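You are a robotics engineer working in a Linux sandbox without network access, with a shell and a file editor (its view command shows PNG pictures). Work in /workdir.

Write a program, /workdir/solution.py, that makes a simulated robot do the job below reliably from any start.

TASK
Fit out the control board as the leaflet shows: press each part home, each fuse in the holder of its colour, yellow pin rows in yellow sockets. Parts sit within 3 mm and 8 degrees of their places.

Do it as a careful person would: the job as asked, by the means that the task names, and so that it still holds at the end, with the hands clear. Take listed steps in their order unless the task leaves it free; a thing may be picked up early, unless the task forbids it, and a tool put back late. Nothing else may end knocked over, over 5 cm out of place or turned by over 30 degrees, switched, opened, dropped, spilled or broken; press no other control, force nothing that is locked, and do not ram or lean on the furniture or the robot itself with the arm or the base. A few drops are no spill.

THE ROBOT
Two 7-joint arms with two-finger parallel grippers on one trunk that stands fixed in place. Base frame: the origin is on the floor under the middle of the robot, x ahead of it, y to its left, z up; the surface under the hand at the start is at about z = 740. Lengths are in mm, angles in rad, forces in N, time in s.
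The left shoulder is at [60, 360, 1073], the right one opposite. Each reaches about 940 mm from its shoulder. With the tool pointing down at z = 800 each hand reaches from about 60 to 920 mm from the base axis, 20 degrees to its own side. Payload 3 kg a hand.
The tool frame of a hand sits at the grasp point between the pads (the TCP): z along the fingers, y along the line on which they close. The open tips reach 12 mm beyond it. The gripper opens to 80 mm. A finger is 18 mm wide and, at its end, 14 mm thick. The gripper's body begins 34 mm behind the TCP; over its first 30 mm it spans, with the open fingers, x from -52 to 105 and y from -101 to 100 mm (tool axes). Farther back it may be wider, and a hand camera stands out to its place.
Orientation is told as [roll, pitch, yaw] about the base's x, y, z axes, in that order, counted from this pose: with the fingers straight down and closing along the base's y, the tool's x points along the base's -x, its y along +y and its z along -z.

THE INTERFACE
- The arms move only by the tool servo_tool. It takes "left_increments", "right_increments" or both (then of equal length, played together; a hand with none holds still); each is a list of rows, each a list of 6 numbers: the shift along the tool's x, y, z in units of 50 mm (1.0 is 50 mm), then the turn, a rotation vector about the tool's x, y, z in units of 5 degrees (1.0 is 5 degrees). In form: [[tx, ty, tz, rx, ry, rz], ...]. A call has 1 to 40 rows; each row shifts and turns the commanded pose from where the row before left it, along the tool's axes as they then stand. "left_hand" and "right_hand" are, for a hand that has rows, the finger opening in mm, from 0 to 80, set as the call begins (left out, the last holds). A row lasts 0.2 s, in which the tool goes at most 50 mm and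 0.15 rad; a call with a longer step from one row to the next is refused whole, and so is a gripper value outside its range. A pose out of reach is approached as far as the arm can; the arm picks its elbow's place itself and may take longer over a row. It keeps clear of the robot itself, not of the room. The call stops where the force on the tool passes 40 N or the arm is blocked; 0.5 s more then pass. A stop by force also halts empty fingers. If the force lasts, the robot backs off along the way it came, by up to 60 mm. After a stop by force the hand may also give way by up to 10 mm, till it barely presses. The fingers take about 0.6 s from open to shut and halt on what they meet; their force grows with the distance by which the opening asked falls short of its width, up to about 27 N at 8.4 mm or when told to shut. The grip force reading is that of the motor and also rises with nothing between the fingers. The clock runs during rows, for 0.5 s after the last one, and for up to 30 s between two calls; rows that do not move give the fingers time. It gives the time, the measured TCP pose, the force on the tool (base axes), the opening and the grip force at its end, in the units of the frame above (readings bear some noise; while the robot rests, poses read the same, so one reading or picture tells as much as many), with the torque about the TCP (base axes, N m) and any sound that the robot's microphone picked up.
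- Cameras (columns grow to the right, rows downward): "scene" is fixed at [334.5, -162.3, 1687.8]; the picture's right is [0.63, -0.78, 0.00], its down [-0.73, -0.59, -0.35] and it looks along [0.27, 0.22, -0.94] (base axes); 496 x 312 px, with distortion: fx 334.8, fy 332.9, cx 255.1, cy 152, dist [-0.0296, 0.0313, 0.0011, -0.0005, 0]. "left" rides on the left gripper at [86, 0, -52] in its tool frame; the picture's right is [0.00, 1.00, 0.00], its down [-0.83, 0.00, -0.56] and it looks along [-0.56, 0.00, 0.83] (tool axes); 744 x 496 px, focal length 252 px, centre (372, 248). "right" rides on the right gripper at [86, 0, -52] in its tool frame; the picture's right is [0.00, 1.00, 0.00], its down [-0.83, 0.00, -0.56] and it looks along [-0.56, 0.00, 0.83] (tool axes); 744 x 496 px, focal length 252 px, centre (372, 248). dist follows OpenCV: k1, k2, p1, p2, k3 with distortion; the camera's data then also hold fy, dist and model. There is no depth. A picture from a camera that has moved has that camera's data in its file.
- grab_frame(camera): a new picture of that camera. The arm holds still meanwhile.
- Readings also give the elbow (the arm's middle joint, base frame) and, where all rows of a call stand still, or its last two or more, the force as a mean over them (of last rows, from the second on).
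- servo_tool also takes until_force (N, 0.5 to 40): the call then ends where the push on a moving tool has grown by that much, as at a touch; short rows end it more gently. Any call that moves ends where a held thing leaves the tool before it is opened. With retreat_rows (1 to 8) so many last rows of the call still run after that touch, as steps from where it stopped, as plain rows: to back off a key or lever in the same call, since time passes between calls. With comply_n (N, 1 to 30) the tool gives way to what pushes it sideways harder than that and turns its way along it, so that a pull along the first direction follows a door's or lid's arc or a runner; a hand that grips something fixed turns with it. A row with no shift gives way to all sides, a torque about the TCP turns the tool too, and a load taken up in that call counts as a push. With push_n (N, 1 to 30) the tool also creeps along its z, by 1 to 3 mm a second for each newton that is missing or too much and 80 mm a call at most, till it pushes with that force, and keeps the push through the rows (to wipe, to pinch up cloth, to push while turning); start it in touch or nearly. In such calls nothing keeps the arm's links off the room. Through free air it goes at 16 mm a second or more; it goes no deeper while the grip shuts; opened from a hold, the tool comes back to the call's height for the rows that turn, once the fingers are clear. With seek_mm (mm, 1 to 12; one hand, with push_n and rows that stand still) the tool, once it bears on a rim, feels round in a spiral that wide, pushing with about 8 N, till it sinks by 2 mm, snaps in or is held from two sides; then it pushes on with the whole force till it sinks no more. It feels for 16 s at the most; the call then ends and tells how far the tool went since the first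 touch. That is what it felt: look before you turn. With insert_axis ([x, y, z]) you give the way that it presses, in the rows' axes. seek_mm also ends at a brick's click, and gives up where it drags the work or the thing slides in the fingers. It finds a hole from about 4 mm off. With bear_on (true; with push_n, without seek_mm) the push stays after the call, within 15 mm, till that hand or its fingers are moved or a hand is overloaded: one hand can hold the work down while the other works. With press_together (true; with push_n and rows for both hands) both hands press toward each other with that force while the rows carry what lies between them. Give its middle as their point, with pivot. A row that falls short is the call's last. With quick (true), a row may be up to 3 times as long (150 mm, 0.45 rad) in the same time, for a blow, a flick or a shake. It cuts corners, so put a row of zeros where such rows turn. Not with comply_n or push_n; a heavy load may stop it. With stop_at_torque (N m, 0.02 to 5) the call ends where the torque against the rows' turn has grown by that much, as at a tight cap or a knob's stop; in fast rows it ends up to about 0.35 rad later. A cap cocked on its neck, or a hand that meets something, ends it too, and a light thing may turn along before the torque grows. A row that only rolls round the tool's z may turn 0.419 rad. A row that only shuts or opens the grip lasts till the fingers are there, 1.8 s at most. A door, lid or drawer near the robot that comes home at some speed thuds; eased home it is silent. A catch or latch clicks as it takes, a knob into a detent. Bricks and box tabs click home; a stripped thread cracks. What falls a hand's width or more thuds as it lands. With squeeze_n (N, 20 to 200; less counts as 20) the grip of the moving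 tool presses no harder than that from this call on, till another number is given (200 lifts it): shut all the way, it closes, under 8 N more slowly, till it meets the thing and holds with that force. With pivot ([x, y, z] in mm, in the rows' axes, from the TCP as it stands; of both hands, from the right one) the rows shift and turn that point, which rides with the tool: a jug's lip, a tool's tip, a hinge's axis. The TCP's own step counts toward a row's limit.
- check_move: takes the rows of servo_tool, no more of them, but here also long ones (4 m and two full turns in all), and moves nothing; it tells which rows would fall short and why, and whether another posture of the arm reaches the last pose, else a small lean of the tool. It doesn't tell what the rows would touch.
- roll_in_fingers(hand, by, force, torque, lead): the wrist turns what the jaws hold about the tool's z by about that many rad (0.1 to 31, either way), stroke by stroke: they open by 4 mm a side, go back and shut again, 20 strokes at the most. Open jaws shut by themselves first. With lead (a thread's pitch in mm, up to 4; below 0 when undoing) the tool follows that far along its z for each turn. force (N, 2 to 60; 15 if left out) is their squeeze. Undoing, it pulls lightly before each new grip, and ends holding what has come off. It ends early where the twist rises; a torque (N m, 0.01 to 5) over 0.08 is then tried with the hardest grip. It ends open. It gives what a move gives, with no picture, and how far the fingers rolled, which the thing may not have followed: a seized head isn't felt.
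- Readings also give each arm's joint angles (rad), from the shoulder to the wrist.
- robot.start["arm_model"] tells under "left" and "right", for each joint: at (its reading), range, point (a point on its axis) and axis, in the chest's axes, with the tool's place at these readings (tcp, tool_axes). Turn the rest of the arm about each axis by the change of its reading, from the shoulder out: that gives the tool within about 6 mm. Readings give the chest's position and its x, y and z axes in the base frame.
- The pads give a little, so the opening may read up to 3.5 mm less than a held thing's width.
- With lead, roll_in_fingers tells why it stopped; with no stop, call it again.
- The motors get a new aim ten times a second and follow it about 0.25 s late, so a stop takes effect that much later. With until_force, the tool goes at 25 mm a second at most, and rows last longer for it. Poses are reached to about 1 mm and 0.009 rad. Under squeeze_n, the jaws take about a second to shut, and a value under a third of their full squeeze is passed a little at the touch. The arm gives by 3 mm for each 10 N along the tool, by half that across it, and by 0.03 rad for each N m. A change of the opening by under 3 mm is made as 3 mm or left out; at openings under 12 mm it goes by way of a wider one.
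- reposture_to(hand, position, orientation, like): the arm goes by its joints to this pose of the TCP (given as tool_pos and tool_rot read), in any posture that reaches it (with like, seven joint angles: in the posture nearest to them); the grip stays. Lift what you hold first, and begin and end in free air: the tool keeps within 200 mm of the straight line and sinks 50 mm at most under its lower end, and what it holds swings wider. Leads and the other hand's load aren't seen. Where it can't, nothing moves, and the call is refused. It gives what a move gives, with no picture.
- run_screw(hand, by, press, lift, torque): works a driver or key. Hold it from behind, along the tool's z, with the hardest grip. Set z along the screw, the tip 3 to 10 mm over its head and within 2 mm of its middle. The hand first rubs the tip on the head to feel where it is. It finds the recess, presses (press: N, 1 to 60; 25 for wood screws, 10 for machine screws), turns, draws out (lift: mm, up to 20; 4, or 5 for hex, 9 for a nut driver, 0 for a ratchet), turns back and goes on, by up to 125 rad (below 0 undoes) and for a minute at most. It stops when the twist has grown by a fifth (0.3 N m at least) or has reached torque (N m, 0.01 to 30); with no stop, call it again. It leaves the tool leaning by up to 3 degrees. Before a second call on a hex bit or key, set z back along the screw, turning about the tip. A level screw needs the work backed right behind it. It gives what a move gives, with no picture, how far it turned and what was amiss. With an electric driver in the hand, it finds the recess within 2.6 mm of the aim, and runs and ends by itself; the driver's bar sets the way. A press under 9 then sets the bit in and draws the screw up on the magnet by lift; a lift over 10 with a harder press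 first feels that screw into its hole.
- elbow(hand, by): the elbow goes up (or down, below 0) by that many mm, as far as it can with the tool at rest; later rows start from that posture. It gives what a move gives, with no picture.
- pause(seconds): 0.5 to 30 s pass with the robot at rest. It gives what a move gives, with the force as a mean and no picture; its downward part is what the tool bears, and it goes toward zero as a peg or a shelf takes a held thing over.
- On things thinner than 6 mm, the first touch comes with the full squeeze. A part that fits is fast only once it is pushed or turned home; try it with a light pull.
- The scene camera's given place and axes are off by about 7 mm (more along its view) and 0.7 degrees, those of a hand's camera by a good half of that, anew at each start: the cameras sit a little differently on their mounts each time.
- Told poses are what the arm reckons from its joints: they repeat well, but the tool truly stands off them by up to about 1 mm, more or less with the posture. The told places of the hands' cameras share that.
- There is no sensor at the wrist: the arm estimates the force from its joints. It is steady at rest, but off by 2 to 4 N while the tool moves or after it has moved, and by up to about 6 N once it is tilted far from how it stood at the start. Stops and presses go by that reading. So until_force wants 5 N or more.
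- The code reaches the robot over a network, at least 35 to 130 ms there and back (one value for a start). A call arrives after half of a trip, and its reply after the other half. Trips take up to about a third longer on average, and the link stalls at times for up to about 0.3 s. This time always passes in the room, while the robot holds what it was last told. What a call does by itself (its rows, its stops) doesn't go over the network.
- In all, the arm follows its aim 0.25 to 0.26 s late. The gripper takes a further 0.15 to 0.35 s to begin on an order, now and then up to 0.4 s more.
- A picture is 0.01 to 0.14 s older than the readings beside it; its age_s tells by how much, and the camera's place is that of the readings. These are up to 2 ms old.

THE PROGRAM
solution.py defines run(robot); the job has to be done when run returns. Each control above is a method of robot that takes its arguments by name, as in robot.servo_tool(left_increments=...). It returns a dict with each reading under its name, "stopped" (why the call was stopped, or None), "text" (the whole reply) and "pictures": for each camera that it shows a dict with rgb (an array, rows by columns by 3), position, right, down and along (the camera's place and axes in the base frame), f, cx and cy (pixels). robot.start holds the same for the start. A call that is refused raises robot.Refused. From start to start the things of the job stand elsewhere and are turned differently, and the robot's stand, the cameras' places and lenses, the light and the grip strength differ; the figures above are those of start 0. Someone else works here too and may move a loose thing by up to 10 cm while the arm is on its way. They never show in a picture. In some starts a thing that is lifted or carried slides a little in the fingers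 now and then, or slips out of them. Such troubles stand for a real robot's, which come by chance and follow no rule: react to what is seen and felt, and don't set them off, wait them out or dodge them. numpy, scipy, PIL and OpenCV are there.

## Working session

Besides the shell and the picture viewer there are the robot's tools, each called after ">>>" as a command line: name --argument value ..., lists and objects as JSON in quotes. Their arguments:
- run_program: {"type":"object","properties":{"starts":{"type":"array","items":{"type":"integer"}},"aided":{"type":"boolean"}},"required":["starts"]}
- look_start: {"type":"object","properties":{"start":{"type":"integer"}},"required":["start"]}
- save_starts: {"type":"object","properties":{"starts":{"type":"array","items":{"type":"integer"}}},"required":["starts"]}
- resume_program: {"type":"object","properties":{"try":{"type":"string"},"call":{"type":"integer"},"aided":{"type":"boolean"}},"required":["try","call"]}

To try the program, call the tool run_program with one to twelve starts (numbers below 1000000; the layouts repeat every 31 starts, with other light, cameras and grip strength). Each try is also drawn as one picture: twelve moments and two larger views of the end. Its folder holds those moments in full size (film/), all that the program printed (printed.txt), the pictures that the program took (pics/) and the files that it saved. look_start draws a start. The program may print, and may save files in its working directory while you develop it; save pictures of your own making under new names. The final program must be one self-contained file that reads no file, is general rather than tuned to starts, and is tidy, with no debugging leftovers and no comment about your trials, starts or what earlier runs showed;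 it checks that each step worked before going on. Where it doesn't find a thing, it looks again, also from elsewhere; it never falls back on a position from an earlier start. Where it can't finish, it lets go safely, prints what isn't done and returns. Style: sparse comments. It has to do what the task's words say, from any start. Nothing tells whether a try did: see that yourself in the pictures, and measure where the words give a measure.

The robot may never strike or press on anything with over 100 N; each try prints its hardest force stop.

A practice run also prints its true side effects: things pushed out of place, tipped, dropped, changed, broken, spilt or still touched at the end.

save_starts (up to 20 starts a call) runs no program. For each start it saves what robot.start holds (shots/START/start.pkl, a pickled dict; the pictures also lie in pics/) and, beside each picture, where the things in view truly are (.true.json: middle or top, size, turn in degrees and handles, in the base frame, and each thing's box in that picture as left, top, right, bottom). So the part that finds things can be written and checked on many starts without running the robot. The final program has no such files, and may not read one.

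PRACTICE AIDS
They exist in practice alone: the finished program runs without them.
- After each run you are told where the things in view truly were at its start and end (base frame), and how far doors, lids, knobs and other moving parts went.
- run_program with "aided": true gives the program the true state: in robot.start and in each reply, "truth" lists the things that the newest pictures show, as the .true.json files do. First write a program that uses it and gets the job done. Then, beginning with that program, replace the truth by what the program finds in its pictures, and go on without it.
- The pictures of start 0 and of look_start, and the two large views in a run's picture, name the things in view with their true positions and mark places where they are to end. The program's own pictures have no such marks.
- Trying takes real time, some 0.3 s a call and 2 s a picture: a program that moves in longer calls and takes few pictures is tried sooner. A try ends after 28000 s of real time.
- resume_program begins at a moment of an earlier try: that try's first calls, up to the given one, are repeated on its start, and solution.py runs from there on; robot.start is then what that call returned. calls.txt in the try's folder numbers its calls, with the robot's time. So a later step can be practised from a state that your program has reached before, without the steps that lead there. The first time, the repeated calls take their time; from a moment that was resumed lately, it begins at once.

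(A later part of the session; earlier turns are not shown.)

```bash
cd /workdir && cat src/90_job.py src/85_seating.py src/80_handling.py
```

```text
# ---------------------------------------------------------------- the job

ATTEMPTS = 14
HEADERS = "driver", "radio", "display"  # their pins stick in a pad that presses on them
MISHAPS = Trouble, ValueError, IndexError, cv2.error


class Job(Fitter):
    def choices(self, wanted, k, ends):
        """Ways to pick up what has fallen on the board, else one of the parts wanted, else what lies in their way."""
        def distance(part):
            return min(norm(part.middle - other.middle) for other in wanted)

        strays = [part for part in self.loose if self.on_board(part.middle)]
        near = [[part] for part in sorted(self.loose, key=distance) if 0 < distance(part) < 50]
        for group in [strays, wanted] + near:
            ways = [(part, *way) for part in group for way in self.routes(part, k, ends)]
            yield from sorted(ways, key=lambda way: way[1])[:5]

    def fetch(self, k, ends):
        """Grips a part; gives the hand and whether it is to go on to the seat."""
        kind = KINDS[SEATS[k][0]]
        wanted = [part for part in self.loose if part.kind is kind]
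        for part, cost, hand, grasp, sound in self.choices(wanted, k, ends):
            trace("route", k, part.kind.name, cost, hand.name, part.middle.round(), np.degrees(np.arccos(part.pose[2, 2].clip(-1, 1))), sound)
            if part.kind.name in HEADERS and part.kind.pricks(grasp) and self.nudges < 4:
                self.nudge(part)
            try:
                self.pick(hand, part, grasp)
                return hand, sound
            except NoWay as why:
                trace("no pick", why)
                if part not in self.loose:
                    raise
        self.nudge(wanted[0])
        self.loose.remove(wanted[0])
        raise Lost(kind, wanted[0].middle)

    def deliver(self, hand, k, ends):
        passes = misses = 0
        while passes < 4 and misses < 3:
            self.gauge(hand)
            if not len(self.at_seat(hand, Grasps.of(hand), k)):
                hand, passes = self.pass_over(hand, ends[hand.other]), passes + 1
            elif self.insert(hand, k):
                return
            else:
                misses += 1
        raise Trouble("the part does not go in")

    def attempt(self, k):
        """Picks up a part and seats it, or at least brings it out to where it can be gripped better."""
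        ends = {hand: self.at_seat(hand, KINDS[SEATS[k][0]].grasps, k, True) for hand in self.hands}
        hand, sound = self.fetch(k, ends)
        hand.snapped = False
        if hand.held.kind.name != SEATS[k][0] or not hand.held.kind.alike(hand.pose @ hand.held.pose, self.seat(k), 30):
            hand.move(shift(z=45) @ hand.pose)
        elif not self.comes_free(hand, k):
            return self.leave_in(hand, k)
        if sound:
            self.deliver(hand, k, ends)

    def back_off(self):
        for hand in self.hands:
            if hand.body(hand.pose).gap(self.surroundings(hand)) < SWING_ROOM:
                hand.slide(shift(z=15) @ hand.pose @ shift(z=-25), until_force=15)

    def fit_out(self, k):
        kind, lost, vain, self.tried, self.nudges = KINDS[SEATS[k][0]], None, 0, [], 0
        for _ in range(ATTEMPTS):
            try:
                self.back_off()
                for hand in self.hands:
                    if hand.held:
                        lost = Lost(hand.held.kind, self.put_down(hand))
                if lost:
                    self.look_for(lost.kind, lost.at, lost.fell)
                    lost = None
                if k in self.unsure:
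                    hand = self.hands[int(self.seat(k)[1, 3] < 0)]
                    hand.snapped = False
                    self.drive_home(hand, k)
                elif k in self.seated:
                    return
                elif any(part.kind is kind for part in self.loose):
                    self.attempt(k)
                elif vain < 2:
                    vain += 1
                    self.survey()
                else:
                    return
                if k in self.seated:
                    return
            except MISHAPS as why:
                trace("TROUBLE", why)
                lost = why if isinstance(why, Lost) else lost

    def get_ready(self):
        for tries_left in (2, 1, 0):
            try:
                self.prepare()
                return self.survey()
            except MISHAPS as why:
                if not tries_left:
                    raise
                print(why)
                self.back_off()

    def undone(self):
        return [k for k in range(len(SEATS)) if k not in self.seated or k in self.unsure]

    def withdraw(self):
        """Leaves both hands empty and clear of the work."""
        for hand in sorted(self.hands, key=lambda hand: not hand.held) * 2:
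            try:
                self.back_off()
                if hand.held:
                    self.put_down(hand)
                self.park(hand)
            except MISHAPS as why:
                print(why)


def run(robot):
    job = Job(robot)
    try:
        job.get_ready()
        for _ in range(2):
            for k in job.undone():
                job.fit_out(k)
    except MISHAPS as why:
        print(why)
    job.withdraw()
    left = [f"{SEATS[k][0]} (seat {k + 1})" for k in job.undone()]
    print("Not done: " + ", ".join(left) if left else "All parts are pressed home.")


# ---------------------------------------------------------------- seating a part

FILLED = [Shape(prisms + PARTS[name]) for name, prisms, _ in SEATS]
PUSH = 30.0
AIMS = (0, 0), (0.7, 0.5), (-0.7, -0.5), (-0.5, 0.7), (0.5, -0.7)


class Fitter(Handler):
    """Presses parts home and checks them."""

    def marks(self):
        return [(FILLED[k] if k in self.seated else shape, lead) for k, (shape, lead) in enumerate(MARKS)]

    def sight_board(self, view):
        """The board as this view has it; if it has been pushed, the parts that lie on the kit have gone along."""
        marks, found = self.marks(), []
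        for stage, rise in enumerate((0, 0, 5, 0, 5)):
            start = self.board if stage < 3 else find_board([view], self.board[:3, 3], 130, 2)[0]
            doubt = (3, 6) if stage else ((0.1, 0.1, 1), (3, 3, 0.5))
            board, _, sharp = fit_board(view, start @ shift(z=rise), marks, doubt=doubt)
            found.append((sharp - 0.03 * bool(stage), board))
            if found[-1][0] > 0.12:
                break
        sharp, board = max(found, key=lambda fit: fit[0])
        trace("board", dg(log(inv(self.board) @ board)), [round(f[0], 2) for f in found])
        if sharp < 0.04:
            raise NoWay("the board does not show plainly")
        step = log(inv(self.board) @ board)
        moved = self.board @ exp(step * (0, 0, 1, 1, 1, 0) * np.interp(norm(step[3:5]), (0.7, 1.3, 6), (0.3, 0.7, 1)))
        for part in self.loose:
            if floor_under(apply(inv(self.board), part.middle)) > TABLE_TOP and abs(step[5]) < 2:
                part.pose = moved @ inv(self.board) @ part.pose
        self.set_board(moved)
        return board

    def hover(self, hand, k):
        """Holds the part over its seat; gives the seat's pose, or None if the part has slid or the board has moved."""
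        part, twins, before = hand.held, hand.held.kind.twins, self.seat(k)
        self.park(hand.other)
        tools = np.array([before @ twin @ inv(part.pose) for twin in twins])
        n = self.above(hand, tools, np.where(PALM.at(tools).gap(self.scenery()) > 4, 0, np.inf))
        if n is None:
            raise NoWay("the part cannot be brought to its seat")
        view = hand.look()
        seen = refit_held(part, [view], 0.7, (2, 0.3, 2))
        trace("check", seen.middle - part.middle, dg(log(seen.pose @ inv(part.pose)))[:3], tools[n][2, 2], inv(part.pose)[:3, 3],
              views=[view], things=[(part.kind.shape, view.tool @ seen.pose)])
        view.things.append((part.kind.shape, view.tool @ seen.pose))
        seat = self.sight_board(view) @ MARKS[k][1]
        trace("seat", views=[view], things=[(MARKS[k][0], seat)], at=seat[:3, 3])
        if norm(seen.middle - part.middle) < 1 and apart(seat, before)[0] < 10:
            return seat @ twins[n]

    @staticmethod
    def feel_in(hand, seat):
        """Presses the part into its socket; while it only bears on the rim, other aims are tried."""
        part, rim, hand.snapped = hand.held, hand.held.kind.pins, False

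        def where():
            return (inv(seat) @ hand.pose @ part.pose)[:3, 3]

        for aim in AIMS:
            for height in (7, 3, 5, 3, 5, 3):
                if hand.slide(seat @ shift(*aim, rim + height) @ inv(part.pose), until_force=12):
                    trace("blocked", where(), hand.force)
                    return
                if height == 3 and norm(where()[:2] - aim) < 0.35:
                    break
            above = where()
            hand.touch(seat @ shift(*aim, -1) @ inv(part.pose), rim + 3.5)
            touched = where()
            for _ in range(3):
                height = where()[2]
                hand.push(PUSH)
                if hand.snapped or where()[2] > height - 0.6:
                    break
            trace("push", aim, above, touched, where(), hand.force, hand.snapped, hand.width)
            if hand.snapped:
                return
            hand.push(1)
            trace("eased", where(), hand.force)
            if where()[2] < rim - 2:
                return
            hand.move(seat @ shift(*where()[:2], rim + 6) @ inv(part.pose))

    def comes_free(self, hand, k):
        """Lifts the part off bit by bit, unless it is in its socket: deep and fast, or taking the board along."""
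        low, board, part, heights = hand.pose, self.board, hand.held, []
        spot, deep = apply(inv(board) @ low, part.middle), (low @ part.pose - self.seat(k))[2, 3] < 3.3
        for rise in np.arange(0, part.kind.pins + 5, 2.5):
            hand.move(shift(z=rise) @ low)
            if rise and deep and (hand.pose - low)[2, 3] < 0.9:
                trace("fast", (hand.pose - low)[2, 3], hand.force)
                return False
            view = hand.look()
            view.things.append((part.kind.shape, view.tool @ part.pose))
            board = fit_board(view, board, self.marks(), doubt=((2, 2, 1), (2, 2, 4)))[0]
            heights.append(apply(board, spot)[2])
            trace("risen", (hand.pose - low)[2, 3], heights[-1] - heights[0], dg(log(inv(self.board) @ board)),
                  views=[view], things=[(part.kind.shape, view.tool @ part.pose)])
            if heights[-1] > heights[0] + 1.2:
                hand.move(low)
                return False
        hand.move(shift(z=35) @ low)
        return True

    def let_go(self, hand):
        grasp, plays = Grasps.of(hand).moved(hand.pose @ hand.held.pose), np.array([2, 3, 4])
        hand.release(plays[np.argmax([min(grasp.fingers(play).gap(self.scenery())[0] + 1, play) for play in plays])])
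        hand.move(hand.pose @ shift(z=-STANDOFF))

    def press(self, hand, k, spot):
        """Presses with the shut fingers on a spot of a part in its socket; tells how high the part then stands."""
        self.park(hand.other)
        part = self.seated.pop(k)
        self.set_board(self.board)
        top = self.seat(k) @ shift(*spot, part.kind.top + PAD_TIP)
        tools = np.array([top @ turn(z=yaw) @ DOWN @ shift(x, y)
                          for yaw, x, y in product(range(0, 360, 45), (0, -3, 3), (0, -4, 4))])
        room = hand.body(tools, 0).gap(self.scenery(), 4)
        self.seated[k] = part
        self.set_board(self.board)
        costs = np.where(room > 0.5, 4 - room + norm(tools[:, :3, 3] - top[:3, 3], axis=1) / 2, np.inf)
        n = self.above(hand, tools, costs)
        if n is None:
            raise NoWay("the part cannot be pressed")
        hand.grip(0)
        view = hand.look()
        trace("before", views=[view], things=[(part.kind.shape, self.seat(k))])
        tool = self.sight_board(view) @ MARKS[k][1] @ shift(*spot, part.kind.top + PAD_TIP) @ inv(top) @ tools[n]
        if hand.touch(shift(z=-4) @ tool, part.kind.pins + 6) > 1.5:
            for force in (PUSH, PUSH + 4):
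                hand.push(force)
                trace("pressed", force, (hand.pose - tool)[:3, 3], hand.force, hand.snapped)
                if hand.snapped:
                    break
            hand.push(1)
        height = (hand.pose - tool)[2, 3]
        hand.move(shift(z=35) @ tool)
        trace("after", height, views=[hand.look()], things=[(part.kind.shape, self.seat(k))])
        return height

    def drive_home(self, hand, k):
        """Presses on a part that has entered its socket, in the middle and if need be at its ends, till it is home."""
        kind = self.seated[k].kind
        for spot in ((0, 0), (0, 7), (0, -7), (7, 0), (-7, 0)):
            height = self.press(hand, k, spot)
            if hand.snapped or height < 1.2:
                self.unsure.discard(k)
                break
        if height < -2 and not hand.snapped:
            del self.seated[k]
            self.set_board(self.board)
            raise Lost(kind, self.seat(k)[:3, 3], fell=True)

    def leave_in(self, hand, k):
        """Lets go of a part that is in its socket and presses it flat."""
        part = hand.held
        self.let_go(hand)
        self.seated[k] = part
        self.set_board(self.board)
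        if not hand.snapped:
            self.unsure.add(k)
        try:
            self.drive_home(hand, k)
        except NoWay:
            hand.other.snapped = hand.snapped
            self.drive_home(hand.other, k)

    def insert(self, hand, k):
        """Tells whether the part has gone into its seat; if not, it is still held."""
        seat = self.hover(hand, k)
        if seat is None:
            return False
        self.feel_in(hand, seat)
        if not hand.snapped and self.comes_free(hand, k):
            return False
        self.leave_in(hand, k)
        return True


# ---------------------------------------------------------------- handling a part

def grip_prior(part, views, degrees, mm):
    """A prior on a held part that may be so far off about and along the tool's axes; one view tells no depth."""
    tool, spring = views[0].tool, stiffness(degrees, mm)
    if len(views) == 1:
        sight = unit(part.middle - apply(inv(tool), views[0].pose[:3, 3]))
        spring[3:, 3:] += np.outer(sight, sight) / 0.2 ** 2
    link = carry(inv(part.pose) @ shift(*part.middle))
    return tool @ part.pose, link.T @ spring @ link


def refit_held(part, views, degrees, mm):
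    """A held part as some views show it, the holder's first, if it sits about as it did."""
    seen = refine(part, views, [], grip_prior(part, views, degrees, mm), 0.15 * (len(views) - 1))
    return part.at(inv(views[0].tool) @ seen.pose)


def measure_held(part, views):
    """The same where it may have slid or swung between the fingers, or be the other way round."""
    kind, tool, middle = part.kind, views[0].tool, shift(*part.middle)
    poses = [tool @ middle @ shift(x, 0, z) @ turn(y=tilt) @ inv(middle) @ part.pose
             for x, z in ((0, 0), (0, 5), (5, 0), (-5, 0), (0, -5)) for tilt in (0, -18, 18, -36, 36)]
    prior = grip_prior(part, views, (4, 15, 4), (4, 0.6, 4))
    first = [tool @ refit_held(part, views, (1, 3, 1), (2, 0.4, 2)).pose]
    for step, keep in ((3, 4), (2, 2), (1, 1)):
        window = np.concatenate([apply(pose, kind.outline.verts) for pose in poses + first])
        patches = part_patches(kind, views, [], window, step, 6)
        fits = [fit(patches, pose, prior, 0.15, 8) for pose in poses + first * (step < 3)]
        poses = [pose for pose, _, _ in sorted(fits, key=lambda found: found[1])[:keep]]
    pads = finger_boxes(views[0].width + 2).at(tool)
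    seen = right_way_round(part.at(poses[0]), views, [], lambda kind, poses: -kind.boxes.at(poses).gap(pads, 0))
    return refit_held(seen.at(inv(tool) @ seen.pose), views, (1, 3, 1), (2, 0.4, 2))


def both_views(hand):
    """What the holder's camera and the other hand's see of a held part."""
    own, other = hand.look(), hand.other.look(settled=True)
    other.things += own.things
    return [own, other]


class Handler(Planner):
    """Picks parts up, measures how they sit in the fingers, passes them on and puts them down."""

    def take(self, hand, part, grasp, target):
        """Notes that the fingers have shut on a part, for which they were aimed at a target."""
        off = (inv(hand.pose) @ target)[:3, 3] * (1, 0, 1)
        hand.held, hand.span = part.at(shift(*off) @ inv(grasp.pose)), hand.width + 1

    def pick(self, hand, part, grasp):
        """Shuts the fingers on a loose part, once a look from above has shown it to be still there."""
        kind, opening = part.kind, grasp.width + 2 * grasp.play
        self.clear_away(hand.other, part.middle)
        hand.grip(opening)
        self.travel(hand, part.pose @ grasp.pose @ shift(z=-STANDOFF))
        view, things = hand.look(), self.things(part) + kit_piece(self.board, part.middle)
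        seen = refine(part, [view], things, held_still(kind, part.pose, (1, 1, 4), (2.5, 2.5, 0.3)), 0)
        score = sum(plainness(seen, [view], things))
        plain = score > 0.3 and kind.differ(seen.pose, part.pose)[0] < 4
        trace("hover", seen.middle - part.middle, score, plain, views=[view], things=[(kind.shape, seen.pose)])
        self.loose.remove(part)
        if not plain and norm(self.inspected[-1] - part.middle) > 25:
            raise Lost(kind, part.middle)
        pose = (seen if plain else part).pose
        target, stops = pose @ grasp.pose, FLOORS.at(self.board) + kind.boxes.at(pose)
        self.tried.append(target)
        deeper = 2.5 * (finger_boxes(grasp.width + 2).at(target @ shift(z=2)).gap(stops) < 0)
        hand.move(target @ shift(z=6 - STANDOFF))
        there = hand.touch(target @ shift(z=deeper), 2.5 + deeper, 3) < 2.5 + deeper
        trace("down", dg(log(inv(target) @ hand.pose)), deeper, hand.force)
        if there:
            pricks = kind.pricks(grasp)
            hand.grip((min(grasp.width, kind.top + kind.pins) - 2) * pricks, gently=pricks)
        trace("grip", hand.width, grasp.width, hand.readings[hand.name + "_grasp_force"], kind.pricks(grasp))
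        if not hand.gripping or hand.width < min(grasp.width / 2, 7):
            hand.grip(opening)
            hand.move(target @ shift(z=-STANDOFF))
            raise Lost(kind, part.middle)
        self.take(hand, part, grasp, target)

    def nudge(self, part):
        """Turns a part that offers no good hold with a push at its corner; it has to be found anew then."""
        for cost, hand, start, length in self.strokes(part)[:4]:
            self.clear_away(hand.other, part.middle)
            hand.grip(0)
            try:
                self.travel(hand, start @ shift(z=-STANDOFF))
            except NoWay:
                continue
            self.loose.remove(part)
            self.nudges += 1
            if hand.touch(start @ shift(z=4), 4, 3) < 4:
                hand.move(hand.pose @ shift(z=-1.5))
                hand.slide(hand.pose @ shift(y=length), 4, until_force=8)
            trace("nudge", cost, hand.name, dg(log(inv(start) @ hand.pose)), length, hand.force)
            hand.move(hand.pose @ shift(y=-np.sign(length), z=-STANDOFF))
            raise Lost(part.kind, part.middle + start[:3, 1] * length / 2)

    def show(self, hand, skip):
        """Holds a part where both cameras see it, passing over so many of the best places."""
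        for fresh in (False, True):
            if fresh:
                hand.showings = self.showings(hand)
            for place in hand.showings[skip:] + hand.showings[:skip]:
                try:
                    return self.bring_together(hand, *place)
                except NoWay as why:
                    trace("no showing", why)
        raise NoWay("the hands find no place to look at the part")

    def gauge(self, hand):
        """Measures how a part sits in the fingers, and which way round."""
        last = None
        for attempt in range(3):
            self.show(hand, attempt)
            part, views = hand.held, both_views(hand)
            seen = measure_held(part, views)
            sharp = max(plainness(seen.at(views[0].tool @ seen.pose), [view], [])[0] for view in views)
            trace("gauge", hand.name, seen.middle - part.middle, dg(log(seen.pose @ inv(part.pose)))[:3], sharp, seen.lead,
                  views=views, things=[(part.kind.shape, views[0].tool @ seen.pose)])
            if sharp > 0.11 or last and sharp > 0.03 and part.kind.alike(seen.pose, last.pose, 3):
                hand.held = seen
                if seen.lead > 40 or attempt == 2:
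                    return
            last = seen
        raise NoWay("it is not plain how the part is held")

    def meet(self, giver, takes, costs):
        """Brings the hands together for one of some grasps; gives that grasp."""
        taker, links = giver.other, giver.held.pose @ takes.pose
        for n, tool, mine, its in self.meetings(giver, links, costs):
            try:
                near = tool @ links[n] @ shift(z=-STANDOFF - 10)
                self.bring_together(giver, tool, mine, near, taker.chain.solve(near[None], its[None])[0][0])
                taker.grip(takes.width[n] + 2 * takes.play[n])
                return takes[n]
            except NoWay as why:
                trace("no meeting", why)
        raise NoWay("the hands find no place to meet")

    def pass_over(self, giver, ends):
        """Hands the part to the other hand, in one of the given grasps; gives the hand that has it then."""
        taker, part, giving = giver.other, giver.held, Grasps.of(giver)
        pairs = couples(giving, ends)
        if not pairs:
            raise NoWay("the other hand cannot take the part")
        takes, plays = ends[[j for _, _, j in pairs]], np.array([2.5, 3.5, 5.0])
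        holder = (PALM + finger_boxes(giver.width)).at(giving.pose[0])
        takes.play = plays[np.argmax([np.minimum(takes.fingers(play).gap(holder), 0.6 * play) for play in plays], 0)]
        grasp = self.meet(giver, takes, [cost for cost, _, _ in pairs])
        views = both_views(giver)
        if norm(refit_held(part, views[:1], 0.7, (2, 0.3, 2)).middle - part.middle) > 1.3:
            return giver
        seen = refit_held(part, views, 0.7, (1.5, 0.3, 1.5))
        trace("spot", seen.middle - part.middle, "grasp", grasp.pose[:3, 3], grasp.pose[:3, 2], grasp.width, grasp.play,
              pairs[0][0], views=views, things=[(part.kind.shape, views[0].tool @ seen.pose)])
        share = 0.5 * (norm(seen.middle - part.middle) < 4)
        target = giver.pose @ between(part.pose, seen.pose, share) @ grasp.pose
        taker.move(target @ shift(z=6 - STANDOFF))
        there = taker.touch(target, 2) < 2
        if there:
            taker.grip(0)
        trace("taken", dg(log(inv(target) @ taker.pose)), taker.width, taker.force, giver.force)
        if not there or not -3.5 < taker.width - grasp.width < 1.5:
            taker.grip(grasp.width + 2 * grasp.play)
            taker.move(target @ shift(z=-STANDOFF - 10))
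            return giver
        self.take(taker, part, grasp, target)
        giver.release(2.5)
        giver.move(giver.pose @ shift(z=-STANDOFF - 15))
        return taker

    def free_spots(self):
        """Clear places on the table before the kit board, the best first."""
        spots = apply(self.board, list(product(range(-200, 201, 50), (-165, -200), (TABLE_TOP,))))
        crowd = [sum(max(90 - norm((spot - part.middle)[:2]), 0) for part in self.loose) for spot in spots]
        return spots[np.argsort(np.array(crowd) + norm(spots[:, :2] - (470, 0), axis=1) / 10)]

    def layings(self, hand, spot):
        """Tool poses that lay the held part at a spot, flat if may be, and their costs."""
        part, kind = hand.held, hand.held.kind
        rests = [kind.lying(turn(z=yaw) @ rest @ twin, spot, spot[2])
                 for rest in kind.rests for twin in kind.twins for yaw in range(0, 360, 30)]
        anyhow = [kind.lying(turn(z=yaw) @ DOWN @ frame(part.pose[:3, :3]), spot, spot[2]) for yaw in range(0, 360, 30)]
        tools = np.array(rests + anyhow) @ inv(part.pose)
        drop = np.maximum(0.3 - finger_boxes(hand.span, hand.span + 8).at(tools).gap(FLOORS.at(self.board)), 0)
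        tools[:, 2, 3] += drop
        heights = np.array(rests + anyhow)[:, 2] @ np.r_[kind.weight, 1] - spot[2]
        costs = drop + 5 * (1 + tools[:, 2, 2]) + 0.4 * heights
        costs[len(rests):] += 8
        costs[(PALM.at(tools).gap(self.scenery()) < 6) | (tools[:, 2, 2] > -0.6)] = np.inf
        return tools, costs

    def put_down(self, hand):
        """Lays the held part on the free table; tells where."""
        for spot in self.free_spots()[:4]:
            self.clear_away(hand.other, spot)
            tools, costs = self.layings(hand, spot)
            n = self.above(hand, tools, costs)
            if n is not None:
                hand.touch(shift(z=-4) @ tools[n], 12)
                trace("laid", (hand.pose - tools[n])[:3, 3], costs[n])
                hand.release(4)
                hand.move(hand.pose @ shift(z=-STANDOFF - 10))
                return spot
        raise NoWay("there is no way to put the part down")
```

```bash
cd /workdir && cat src/70_finder.py src/75_routes.py src/60_bench.py
```

```text
class Finder(Bench):
    """Finds the loose parts and how they lie."""

    def missing(self):
        """The kinds of which not all parts are accounted for."""
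        parts = self.loose + list(self.seated.values()) + [hand.held for hand in self.hands if hand.held]
        known = [part.kind.name for part in parts]
        wanted = [name for name, _, _ in SEATS]
        return [kind for name, kind in KINDS.items() if known.count(name) < wanted.count(name)]

    def chart(self, views):
        """Plans of what is not yet explained; notes the leaflet and large things on the way."""
        signs, plan = evidence(views, self.board, self.things())
        foot = find_leaflet(signs["any"]) if self.foot is None else inv(self.board) @ self.foot
        paper = np.zeros(plan.shape[:2], bool)
        if foot is not None:
            self.foot, across = self.board @ foot, apply(inv(foot), plan)
            paper = (across[..., 1] > -8) & (abs(across[..., 0]) < 215 + across[..., 1])
        heaps, spans = find_heaps(signs["any"] * ~paper)
        if self.clutter is None:
            self.clutter = [Boxes.spanning(span).at(self.board) for span in spans]
        self.set_board(self.board)
        return {hue: layer * ~(paper | heaps) for hue, layer in signs.items()}, plan

    def on_floor(self, at):
        return np.r_[at[:2], self.board[2, 3] + floor_under(apply(inv(self.board), at)) + 6]

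    def on_board(self, at):
        return (abs(apply(inv(self.board), at)[:2]) < (92, 67)).all()

    def close_views(self, at):
        """Two near views of a spot, from sides that change with each visit."""
        views, aside = [], ASIDE[sum(norm(at - spot) < 15 for spot in self.inspected) % 3]
        self.inspected.append(at)
        for hand in sorted(self.hands, key=lambda hand: hand.side * (self.board[1, 3] - at[1])):
            self.clear_away(hand.other, at)
            if hand.width < 70 and not hand.held:
                hand.grip(80)
            views += filter(None, [self.glance(hand, at, 105, yaw + aside, 26) for yaw in (-45, 45)])
            if len(views) > 1:
                break
        return views

    def oddness(self, kind, poses):
        boxes = kind.boxes.at(poses)
        return np.maximum(-boxes.gap(FLOORS.at(self.board)), boxes.gap(self.scenery()))

    def identify(self, kinds, views, at):
        """The part of one of these kinds that best fits some views of a spot, and how plainly it shows."""
        known, parts = self.things(), []
        things = known + kit_piece(self.board, at)
        ways = list(product((known, []), (0, 8, 16))) if self.on_board(at) else [(known, 0)]
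        for kind in kinds:
            priors = sum((shortlist(kind, views, hidden, self.board, at, perch) for hidden, perch in ways), [])
            parts.append(recognise(kind, priors, views, things, self.oddness))
        part = right_way_round(likeliest(parts, views[:3], things), views[:3], things, self.oddness)
        part = refine(part, views[:3], things, held_still(part.kind, part.pose, 1, 0.7))
        belief = np.interp(likeness(part, views[:2]), (0.15, 0.35), (0, 1)) * (self.oddness(part.kind, part.pose) < 5)
        return settled(part, self.board), sum(plainness(part, views[:2], things)) * belief

    def inspect(self, kinds, at, views):
        """Looks closely at a spot, twice if in doubt, and notes the part there, if any; adds to the views."""
        part, score = None, 0
        for _ in range(2):
            close = self.close_views(at)
            best = best_views(close, at) + best_views(views, at)
            views += close
            if best:
                part, score = max((part, score), self.identify(kinds, best, at), key=lambda found: found[1])
            if not 0.15 < score < 0.6:
                break
        taken = [other.middle for other in self.loose + [other.at(self.seat(k)) for k, other in self.seated.items()]]
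        plain = part and score > (0.55 if part.kind.hue == "any" else 0.28)
        found = plain and all(norm(part.middle - spot) > 7 for spot in taken)
        trace("inspect", at.round(), part and part.kind.name, score, part and part.lead, views=part and best[:2],
              things=part and [(part.kind.shape, part.pose)])
        if found:
            self.loose.append(part)
            self.unknown = [place for place in self.unknown if norm((place - part.middle)[:2]) > 22]
        return found

    def search(self, views):
        """Looks closely at whatever the views hint at, coloured things first, till all parts are found."""
        for hues, least in ((list(HUES), 0.1), (list(HUES), 0.06), (["any"], 0.25), (["any"], 0.13)):
            if not self.missing():
                break
            signs, plan = self.chart(views)
            self.unknown = [apply(self.board, spot) for spot in peaks(signs["any"], plan, 0.45)]
            spots = [(hue, apply(self.board, thickest(signs[hue], plan, spot, 17)[0]))
                     for hue in hues for spot in peaks(signs[hue], plan, least, 22 if hue == "any" else 13)]
            for hue, at in sorted(spots, key=lambda spot: spot[1][1] * (len(hues) > 1)):
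                kinds = [kind for kind in self.missing() if hue in (kind.hue, "any")]
                near = [part.middle for part in self.loose if hue in (part.kind.hue, "any")]
                near += [place for sort, place in self.empty if sort == hue]
                if kinds and all(norm((at - place)[:2]) > 12 for place in near):
                    kinds += [part.kind for part in self.loose if part.kind.hue == hue]
                    if not self.inspect(list(dict.fromkeys(kinds)), at, views):
                        self.empty.append((hue, at))
        self.unknown = []

    def survey(self):
        """Looks over the whole bench; what may have been mistaken for a missing part is looked at afresh."""
        missing = self.missing()
        self.loose = [part for part in self.loose
                      if all(kind is part.kind or kind.hue != part.kind.hue for kind in missing)]
        self.empty, self.surveys = [], self.surveys + 1
        self.search([view for hand in self.hands[::-1] for view in self.sweep(hand, self.surveys - 1)])

    def look_for(self, kind, at, fell=False):
        """Finds a part again: where it should be, then round there, then all over the bench."""
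        at, views = self.on_floor(at), []
        if not fell and self.inspect([kind], at, views):
            return
        hand = self.hands[int(at[1] < self.board[1, 3])]
        self.clear_away(hand.other, at)
        hand.grip(0)
        self.search(views + [view for view in (self.glance(hand, at, 210, yaw, 12) for yaw in (-40, 40)) if view])
        if kind in self.missing():
            self.survey()


# ---------------------------------------------------------------- planning a part's way to its seat

HANDOVER, DETOUR = 2.0, 40.0
ROCKING = {"radio": 8, "display": 2, "driver": 1}  # gripped across its pin rows, a part may tip when an end pin catches


class Planner(Finder):
    """Chooses grasps, and places for the hands to meet."""

    def within_reach(self, hand, grasps, obstacles):
        if not len(grasps):
            return grasps
        first, number = grasps.bearings()
        return grasps.dearer(self.postures(hand, grasps.pose[first], obstacles)[1][number])

    def at_seat(self, hand, grasps, k, both_ways=False):
        """Those of some grasps, in the part's frame, with which a hand can put the part into a seat."""
        obstacles, found = self.scenery(), grasps[:0]
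        for twin in KINDS[SEATS[k][0]].twins:
            seat = self.seat(k) @ twin
            roomy = with_room(grasps.moved(seat), obstacles, both_ways)
            aside = ((roomy.pose[:, :3, 3] - seat[:3, 3] - (0, 0, 6)) * roomy.pose[:, :3, 0]).sum(1)
            rocking = ROCKING.get(SEATS[k][0], 0) * abs(roomy.pose[:, :3, 1] @ seat[:3, 0])
            roomy = roomy.dearer(22 * (1 + roomy.pose[:, 2, 2]) + 0.05 * aside ** 2 + rocking)
            found += self.within_reach(hand, roomy, obstacles).moved(inv(seat))
        return found

    def lifts(self, part, grasps):
        """For each hand, those of some grasps by which it can lift a loose part; ones like those tried are dearer."""
        obstacles = self.scenery(part)
        grasps = with_room(grasps, obstacles)
        for tool in self.tried:
            near = norm(grasps.pose[:, :3, 3] - tool[:3, 3], axis=1) < 25
            grasps = grasps.dearer(near * (1 + 4 * (abs(grasps.pose[:, :3, 1] @ tool[:3, 1]) > 0.9)
                                           + 4 * (grasps.pose[:, :3, 2] @ tool[:3, 2] > 0.99)))
        picks = [(hand, self.within_reach(hand, grasps, obstacles).moved(inv(part.pose))) for hand in self.hands]
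        return [(hand, some) for hand, some in picks if len(some)]

    def routes(self, part, k, ends):
        """Ways to pick a part up, as (cost, hand, grasp, whether that leads on to seat k or only does for carrying)."""
        ways = []
        for hand, picks in self.lifts(part, part.kind.grasps.moved(part.pose)):
            ways.append((picks.cost.min() + DETOUR, hand, picks[picks.cost.argmin()], False))
            if part.kind.name == SEATS[k][0]:
                direct = self.at_seat(hand, picks, k)
                if len(direct):
                    same = abs(picks.pose - direct.pose[direct.cost.argmin()]).max((1, 2)).argmin()
                    ways.append((direct.cost.min(), hand, picks[same], True))
                ways += [(cost + HANDOVER, hand, picks[i], True) for cost, i, _ in couples(picks, ends[hand.other], 2)]
        if all(way[0] > DETOUR + 8 for way in ways):
            ways += [(picks.cost.min() + DETOUR + 4, hand, picks[picks.cost.argmin()], False)
                     for hand, picks in self.lifts(part, rough_grasps(part.kind, part.pose))]
        return ways

    def strokes(self, part):
        """Ways to sweep the shut fingers past a part's corner, the best first: cost, hand, pose, shift along y."""
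        kind, obstacles, middle, ways = part.kind, self.scenery(part), shift(*part.middle), []
        floor, length = apply(part.pose, kind.shape.verts)[:, 2].min(), kind.shape.radius + 9
        sense = next((np.sign(angle) for angle in (20, -20, 40, -40, 60, -60) if len(with_room(
            kind.grasps.moved(middle @ turn(z=angle) @ inv(middle) @ part.pose), obstacles))), 0)
        for side, way in product((-1, 1), repeat=2):
            beside = shift(side * (PAD_HALF + 4), -way * (length + 8))
            tools = np.array([middle @ turn(z=yaw) @ DOWN @ turn(y=lean) @ beside
                              for yaw in range(0, 360, 10) for lean in (0, -15, 15, -30, 30)])
            high = tools[:, 2, 3] + PAD_TIP * tools[:, 2, 2] - PAD_HALF * abs(tools[:, 2, 0]) - floor - 2
            tools[:, :3, 3] -= tools[:, :3, 2] * (high / tools[:, 2, 2])[:, None]
            ahead = np.array([shift(*14 * way * tool[:2, 1] - 4 * side * tool[:2, 0], 8) for tool in tools])
            crowded = 8 - kind.boxes.at(ahead @ part.pose).gap(obstacles, 8)
            starts = Grasps(tools, np.zeros(len(tools)), crowded + 4 * side * way * sense)
            for step in (0.5, 0.5, -1):
                starts = with_room(starts, obstacles, False).moved(np.eye(4), shift(y=step * way * length))
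            for hand in self.hands:
                some = self.within_reach(hand, starts, obstacles)
                ways += [(some.cost[n], hand, some.pose[n], way * length) for n in np.argsort(some.cost)[:2]]
        return sorted(ways, key=lambda way: way[0])

    def stages(self, sides, heights):
        """Spots over the table before the kit board."""
        return [(self.board[0, 3] - x, y, TABLE + z) for x, y, z in product((105, 140, 175, 215), sides, heights)]

    def pairings(self, hand, tools, others, cost):
        """The best few of many pairs of poses that the arms can take at once, each as its number and two postures."""
        scenery, hint = self.scenery(), cost + np.random.default_rng(0).random(len(cost)) * 3
        order, keep = np.argsort(hint)[:np.isfinite(hint).sum()], []
        while len(order) and len(keep) < 400:
            batch, order = order[:1000], order[1000:]
            keep += list(batch[(PALM.at(tools[batch]) + PALM.at(others[batch])).gap(scenery) > 25])
        keep = keep[:400]
        if not keep:
            return []
        mine, effort = self.postures(hand, tools[keep], scenery)
        its, more = self.postures(hand.other, others[keep], scenery)
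        arms = hand.chain.links(mine), hand.other.chain.links(its)
        room = np.minimum((arms[0] + PALM.at(tools[keep])).gap(arms[1]), arms[0].gap(PALM.at(others[keep])))
        total = np.where(room > 20, cost[keep] + effort + more, np.inf)
        best = []
        for n in np.argsort(total)[:np.isfinite(total).sum()]:
            fresh = (np.divide(apart(others[keep[n]], others[k]), (50, 30)).max() > 1 for k, _, _ in best)
            if len(best) < 4 and all(fresh):
                best.append((keep[n], mine[n], its[n]))
        return best

    def meetings(self, hand, links, costs):
        """Places for both hands, the best first, with the other tool at one of some poses in this tool's frame.

        Each is the pose's number, this tool's pose and the two postures."""
        turns = [turn(z=yaw) @ turn(x=tip) @ turn(y=roll)
                 for yaw, tip, roll in product((-35, 0, 35), (-25, 0, 25), range(0, 360, 30))]
        spots = self.stages((-70, 0, 70), (55, 80, 115, 170))
        places = np.array([shift(*spot) @ turned for spot in spots for turned in turns])
        tools = np.concatenate([places @ align((0, 0, 1) - link[:3, 2], (0, -hand.side, 0)) for link in links])
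        number = np.repeat(np.arange(len(links)), len(places))
        others = tools @ np.array(links)[number]
        rise = np.maximum(tools[:, 2, 2], others[:, 2, 2])
        cost = np.array(costs)[number] + 0.6 * self.peril(tools[:, :3, 3])
        cost += np.where(rise < 0.3, np.maximum(rise, -0.2), np.inf)
        return [(number[n], tools[n], mine, its) for n, mine, its in self.pairings(hand, tools, others, cost)]

    def showings(self, hand):
        """Poses and postures of both hands in which their cameras see a held part crosswise, against bare table."""
        middle = np.array([0, 0, 12])
        own = unit(hand.mount[:3, 3] - middle)
        places = np.array([shift(*spot) @ turn(z=yaw) for spot in self.stages((-60, 60), (55, 70, 90, 120, 160))
                           for yaw in range(0, 360, 20)])
        holder, tools, others, spots = PALM + finger_boxes(30) + LUMP.at(shift(z=10)), [], [], []
        for side, ahead, roll in product((-1, 1), (0.3, 0.5), range(0, 360, 30)):
            way = unit((0, side, 0) + ahead * np.cross(own, (0, 1, 0)))
            camera = shift(*middle + 105 * way) @ align((0, 0, 1), -way) @ turn(z=roll) @ turn(x=-18)
            link = camera @ inv(hand.other.mount)
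            if (PALM + finger_boxes(0, 80)).at(link).gap(holder) > SWING_ROOM:
                tools.append(places @ align(own + way, (0, 0, 1)) @ shift(*-middle))
                others.append(tools[-1] @ link)
                rays = np.array([own, way]) @ tools[-1][:, :3, :3].transpose(0, 2, 1)
                spots.append(places[:, None, :3, 3] - rays * (places[:, 2:3, 3:] - TABLE) / rays[..., 2:])
        tools, others, spots = np.concatenate(tools), np.concatenate(others), np.concatenate(spots)
        bare = np.minimum(-110 - apply(inv(self.board), spots)[..., 1], spots[..., 0] - TABLE_EDGE).min(1)
        cost = np.maximum(70 - bare, 0) / 8 + 0.6 * self.peril(tools[:, :3, 3])
        for poses, side in ((tools, hand.side), (others, -hand.side)):
            cost += 3 * np.maximum(poses[:, 1, 2] * side + 0.2, 0) + 3 * np.maximum(-poses[:, 0, 2] - 0.2, 0)
        return [(tools[n], mine, others[n], its) for n, mine, its in self.pairings(hand, tools, others, cost)]

    def bring_together(self, hand, tool, mine, other, its):
        """Takes both hands to their poses; the empty one first makes way for the one that has the part."""
        body = hand.other.body(hand.other.pose) + hand.other.chain.links(hand.other.joints)[0]
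        path = hand.joints + (mine - hand.joints) * np.linspace(0, 1, 12)[:, None]
        if self.room(hand, path, body).min() < SWING_ROOM + 5:
            self.park(hand.other)
        self.travel(hand, tool, mine)
        self.travel(hand.other, other, its)


# ---------------------------------------------------------------- getting to know the bench

FLOORS = Boxes.spanning((-900, 900, -420, 700, -200, TABLE_TOP), (-270, 270, -110, 110, -200, KIT_TOP),
                        (-88, 88, -63, 63, -200, 0))
FIXTURES = Boxes.joined(
    [FLOORS, Boxes.spanning(*((x * 78, x * 97, y * 49, y * 73, KIT_TOP, 1.5) for x in (-1, 1) for y in (-1, 1)))]
    + [Boxes.around(shape).at(lead) for shape, lead in NESTS + MARKS[:len(SEATS)]])
UNCHARTED = Boxes.spanning(*((side * 410, side * 700, -200, 200, TABLE_TOP, TABLE_TOP + 110) for side in (-1, 1)))
LEAFLET_LEAN = 35
ASIDE = 0, -50, 50


def leaflet_boxes(foot, half=215):
    """The room of a leaflet that leans back from a foot line along x."""
    return Boxes.spanning((-half, half, 0, 120, -20, 330)).at(foot @ turn(x=-LEAFLET_LEAN))


def white_balance(view, board):
    """The gains that make the table in front of the kit board grey."""
    table = view.sample(lattice(board @ shift(z=TABLE_TOP), np.arange(-330, 330, 5), np.arange(-260, -140, 5))) + 1
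    tint = np.nanmedian((table / table.mean(2, keepdims=True)).reshape(-1, 3), 0)
    return 1 / np.clip(np.nan_to_num(tint, nan=1), 0.8, 1.25)


class Bench(Cell):
    """Finds the board, sets the cameras right and learns what stands around."""

    def __init__(self, robot):
        super().__init__(robot)
        self.seated, self.foot, self.clutter = {}, None, None
        self.tried, self.inspected, self.empty, self.unsure = [], [], [], set()
        self.surveys = self.nudges = 0

    def set_board(self, board, doubt=0.0):
        self.board = board
        unseen = leaflet_boxes(board @ shift(0, 130, TABLE_TOP), 330)
        leaflet = unseen if self.foot is None else leaflet_boxes(self.foot)
        clutter = [UNCHARTED.at(board)] + (self.clutter or [])
        seated = [part.kind.boxes.at(self.seat(k)) for k, part in self.seated.items()]
        self.fixed = Boxes.joined([FIXTURES.at(board).grown(doubt), leaflet] + clutter + seated)

    def seat(self, k):
        return self.board @ MARKS[k][1]

    def things(self, without=None):
        known = [(shape, self.board @ lead) for shape, lead in [(TRAY, np.eye(4))] + NESTS + MARKS]
        known += [(part.kind.shape, self.seat(k)) for k, part in self.seated.items()]
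        return known + [(part.kind.shape, part.pose) for part in self.loose if part is not without]

    def glance(self, hand, point, distance, yaw, lean):
        """Looks at a point from about there; None if the hand cannot get near such a pose."""
        changes = np.array(list(product((0, 15, 35, 70), (0, -25, 25, -55, 55), (0, -10, 12, 26, 40))))
        poses = [hand.facing(point, distance + d, yaw + y, lean + tip) for d, y, tip in changes]
        if self.choose(hand, poses, abs(changes) @ (0.04, 0.04, 0.06)) is not None:
            return hand.look()

    def locate_board(self, views):
        for attempt, hand in enumerate(self.hands * 3):
            board, score = find_board(views, (640, 0), 280, 3)
            if score > 0.35:
                return self.set_board(board, 15)
            self.park(hand.other)
            view = self.glance(hand, (620, hand.side * 60 * attempt, TABLE), 380, 0, 25)
            views = [view] if view else views
        raise Trouble("the board is not to be seen")

    def calibrate(self, hand):
        """Sets a hand's camera by its fingers and by the board; gives the board's pose as this arm finds it."""
        hand.grip(46)
        views = [self.glance(hand, apply(self.board, (-150 * hand.side, -250, TABLE_TOP)), 210, 0, 5) or hand.look()]
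        hand.grip(14)
        views.append(hand.look())
        hand.gain = hand.gain * white_balance(views[0], self.board)
        starts = [shift(a / 2, b, a * 0.87) for a, b in product((-5, 0, 5), (-4, 0, 4))]
        hand.mount = inv(sight_fingers(hand, views, starts)) @ hand.mount
        hand.grip(0)
        sightings, board, side = [], self.board, hand.side
        for distance, yaw, lean in ((190, 0, 10), (150, -55 * side, 28), (140, 0, 34), (145, 0, 5), (150, 60, 26),
                                    (150, 110, 22), (170, 30, 18), (170, -30, 18), (210, 0, 25)):
            view = self.glance(hand, board[:3, 3], distance, yaw, lean) if len(sightings) < 6 else None
            if view is None:
                continue
            seen, information, sharp = fit_board(view, board) if sightings else (board, None, 0)
            if sharp < 0.15:
                seen, information, sharp = fit_board(view, find_board([view], board[:3, 3], 50, 2)[0])
            if sharp > 0.15:
                if len(sightings) == 1:
                    hand.blur = min((0.35, 0.5, 0.7, 0.9, 1.2, 1.5), key=lambda blur: misfit_at(view, seen, blur))
                sightings.append((view.tool, inv(view.pose) @ seen, whitener(information, 0.1, 0.3)))
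                board = seen if len(sightings) == 1 else board
                self.set_board(board, 3)
        if len(sightings) < 3:
            raise Trouble(f"the {hand.name} camera does not make out the board")
        hand.mount, board = hand_eye(hand, sightings, board)
        return board

    def prepare(self):
        self.locate_board([hand.look() for hand in self.hands])
        boards = []
        for hand in self.hands:
            self.park(hand.other)
            boards.append(self.calibrate(hand))
        self.set_board(level(between(*boards, 0.5)))

    def sweep(self, hand, count):
        """Views of the half of the bench on this hand's side; later sweeps reach farther and look from other sides."""
        self.park(hand.other)
        hand.grip(0)
        spots = [(40, -90, -20, 8), (160, -90, 20, 8), (280, -80, -10, 8), (280, 100, 25, 22), (170, 110, -25, 22),
                 (50, 120, 20, 22)]
        if count:
            front = TABLE_EDGE + 110 - self.board[0, 3]
            spots = [(290, front, 0, 8), (90, front, 0, 8)] + spots + [(30, 0, 0, 5)]
        views = [self.glance(hand, apply(self.board, (-x * hand.side, y, KIT_TOP)), 185,
                             -(yaw + ASIDE[count % 3]) * hand.side, lean) for x, y, yaw, lean in spots]
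        return [view for view in views if view]
```

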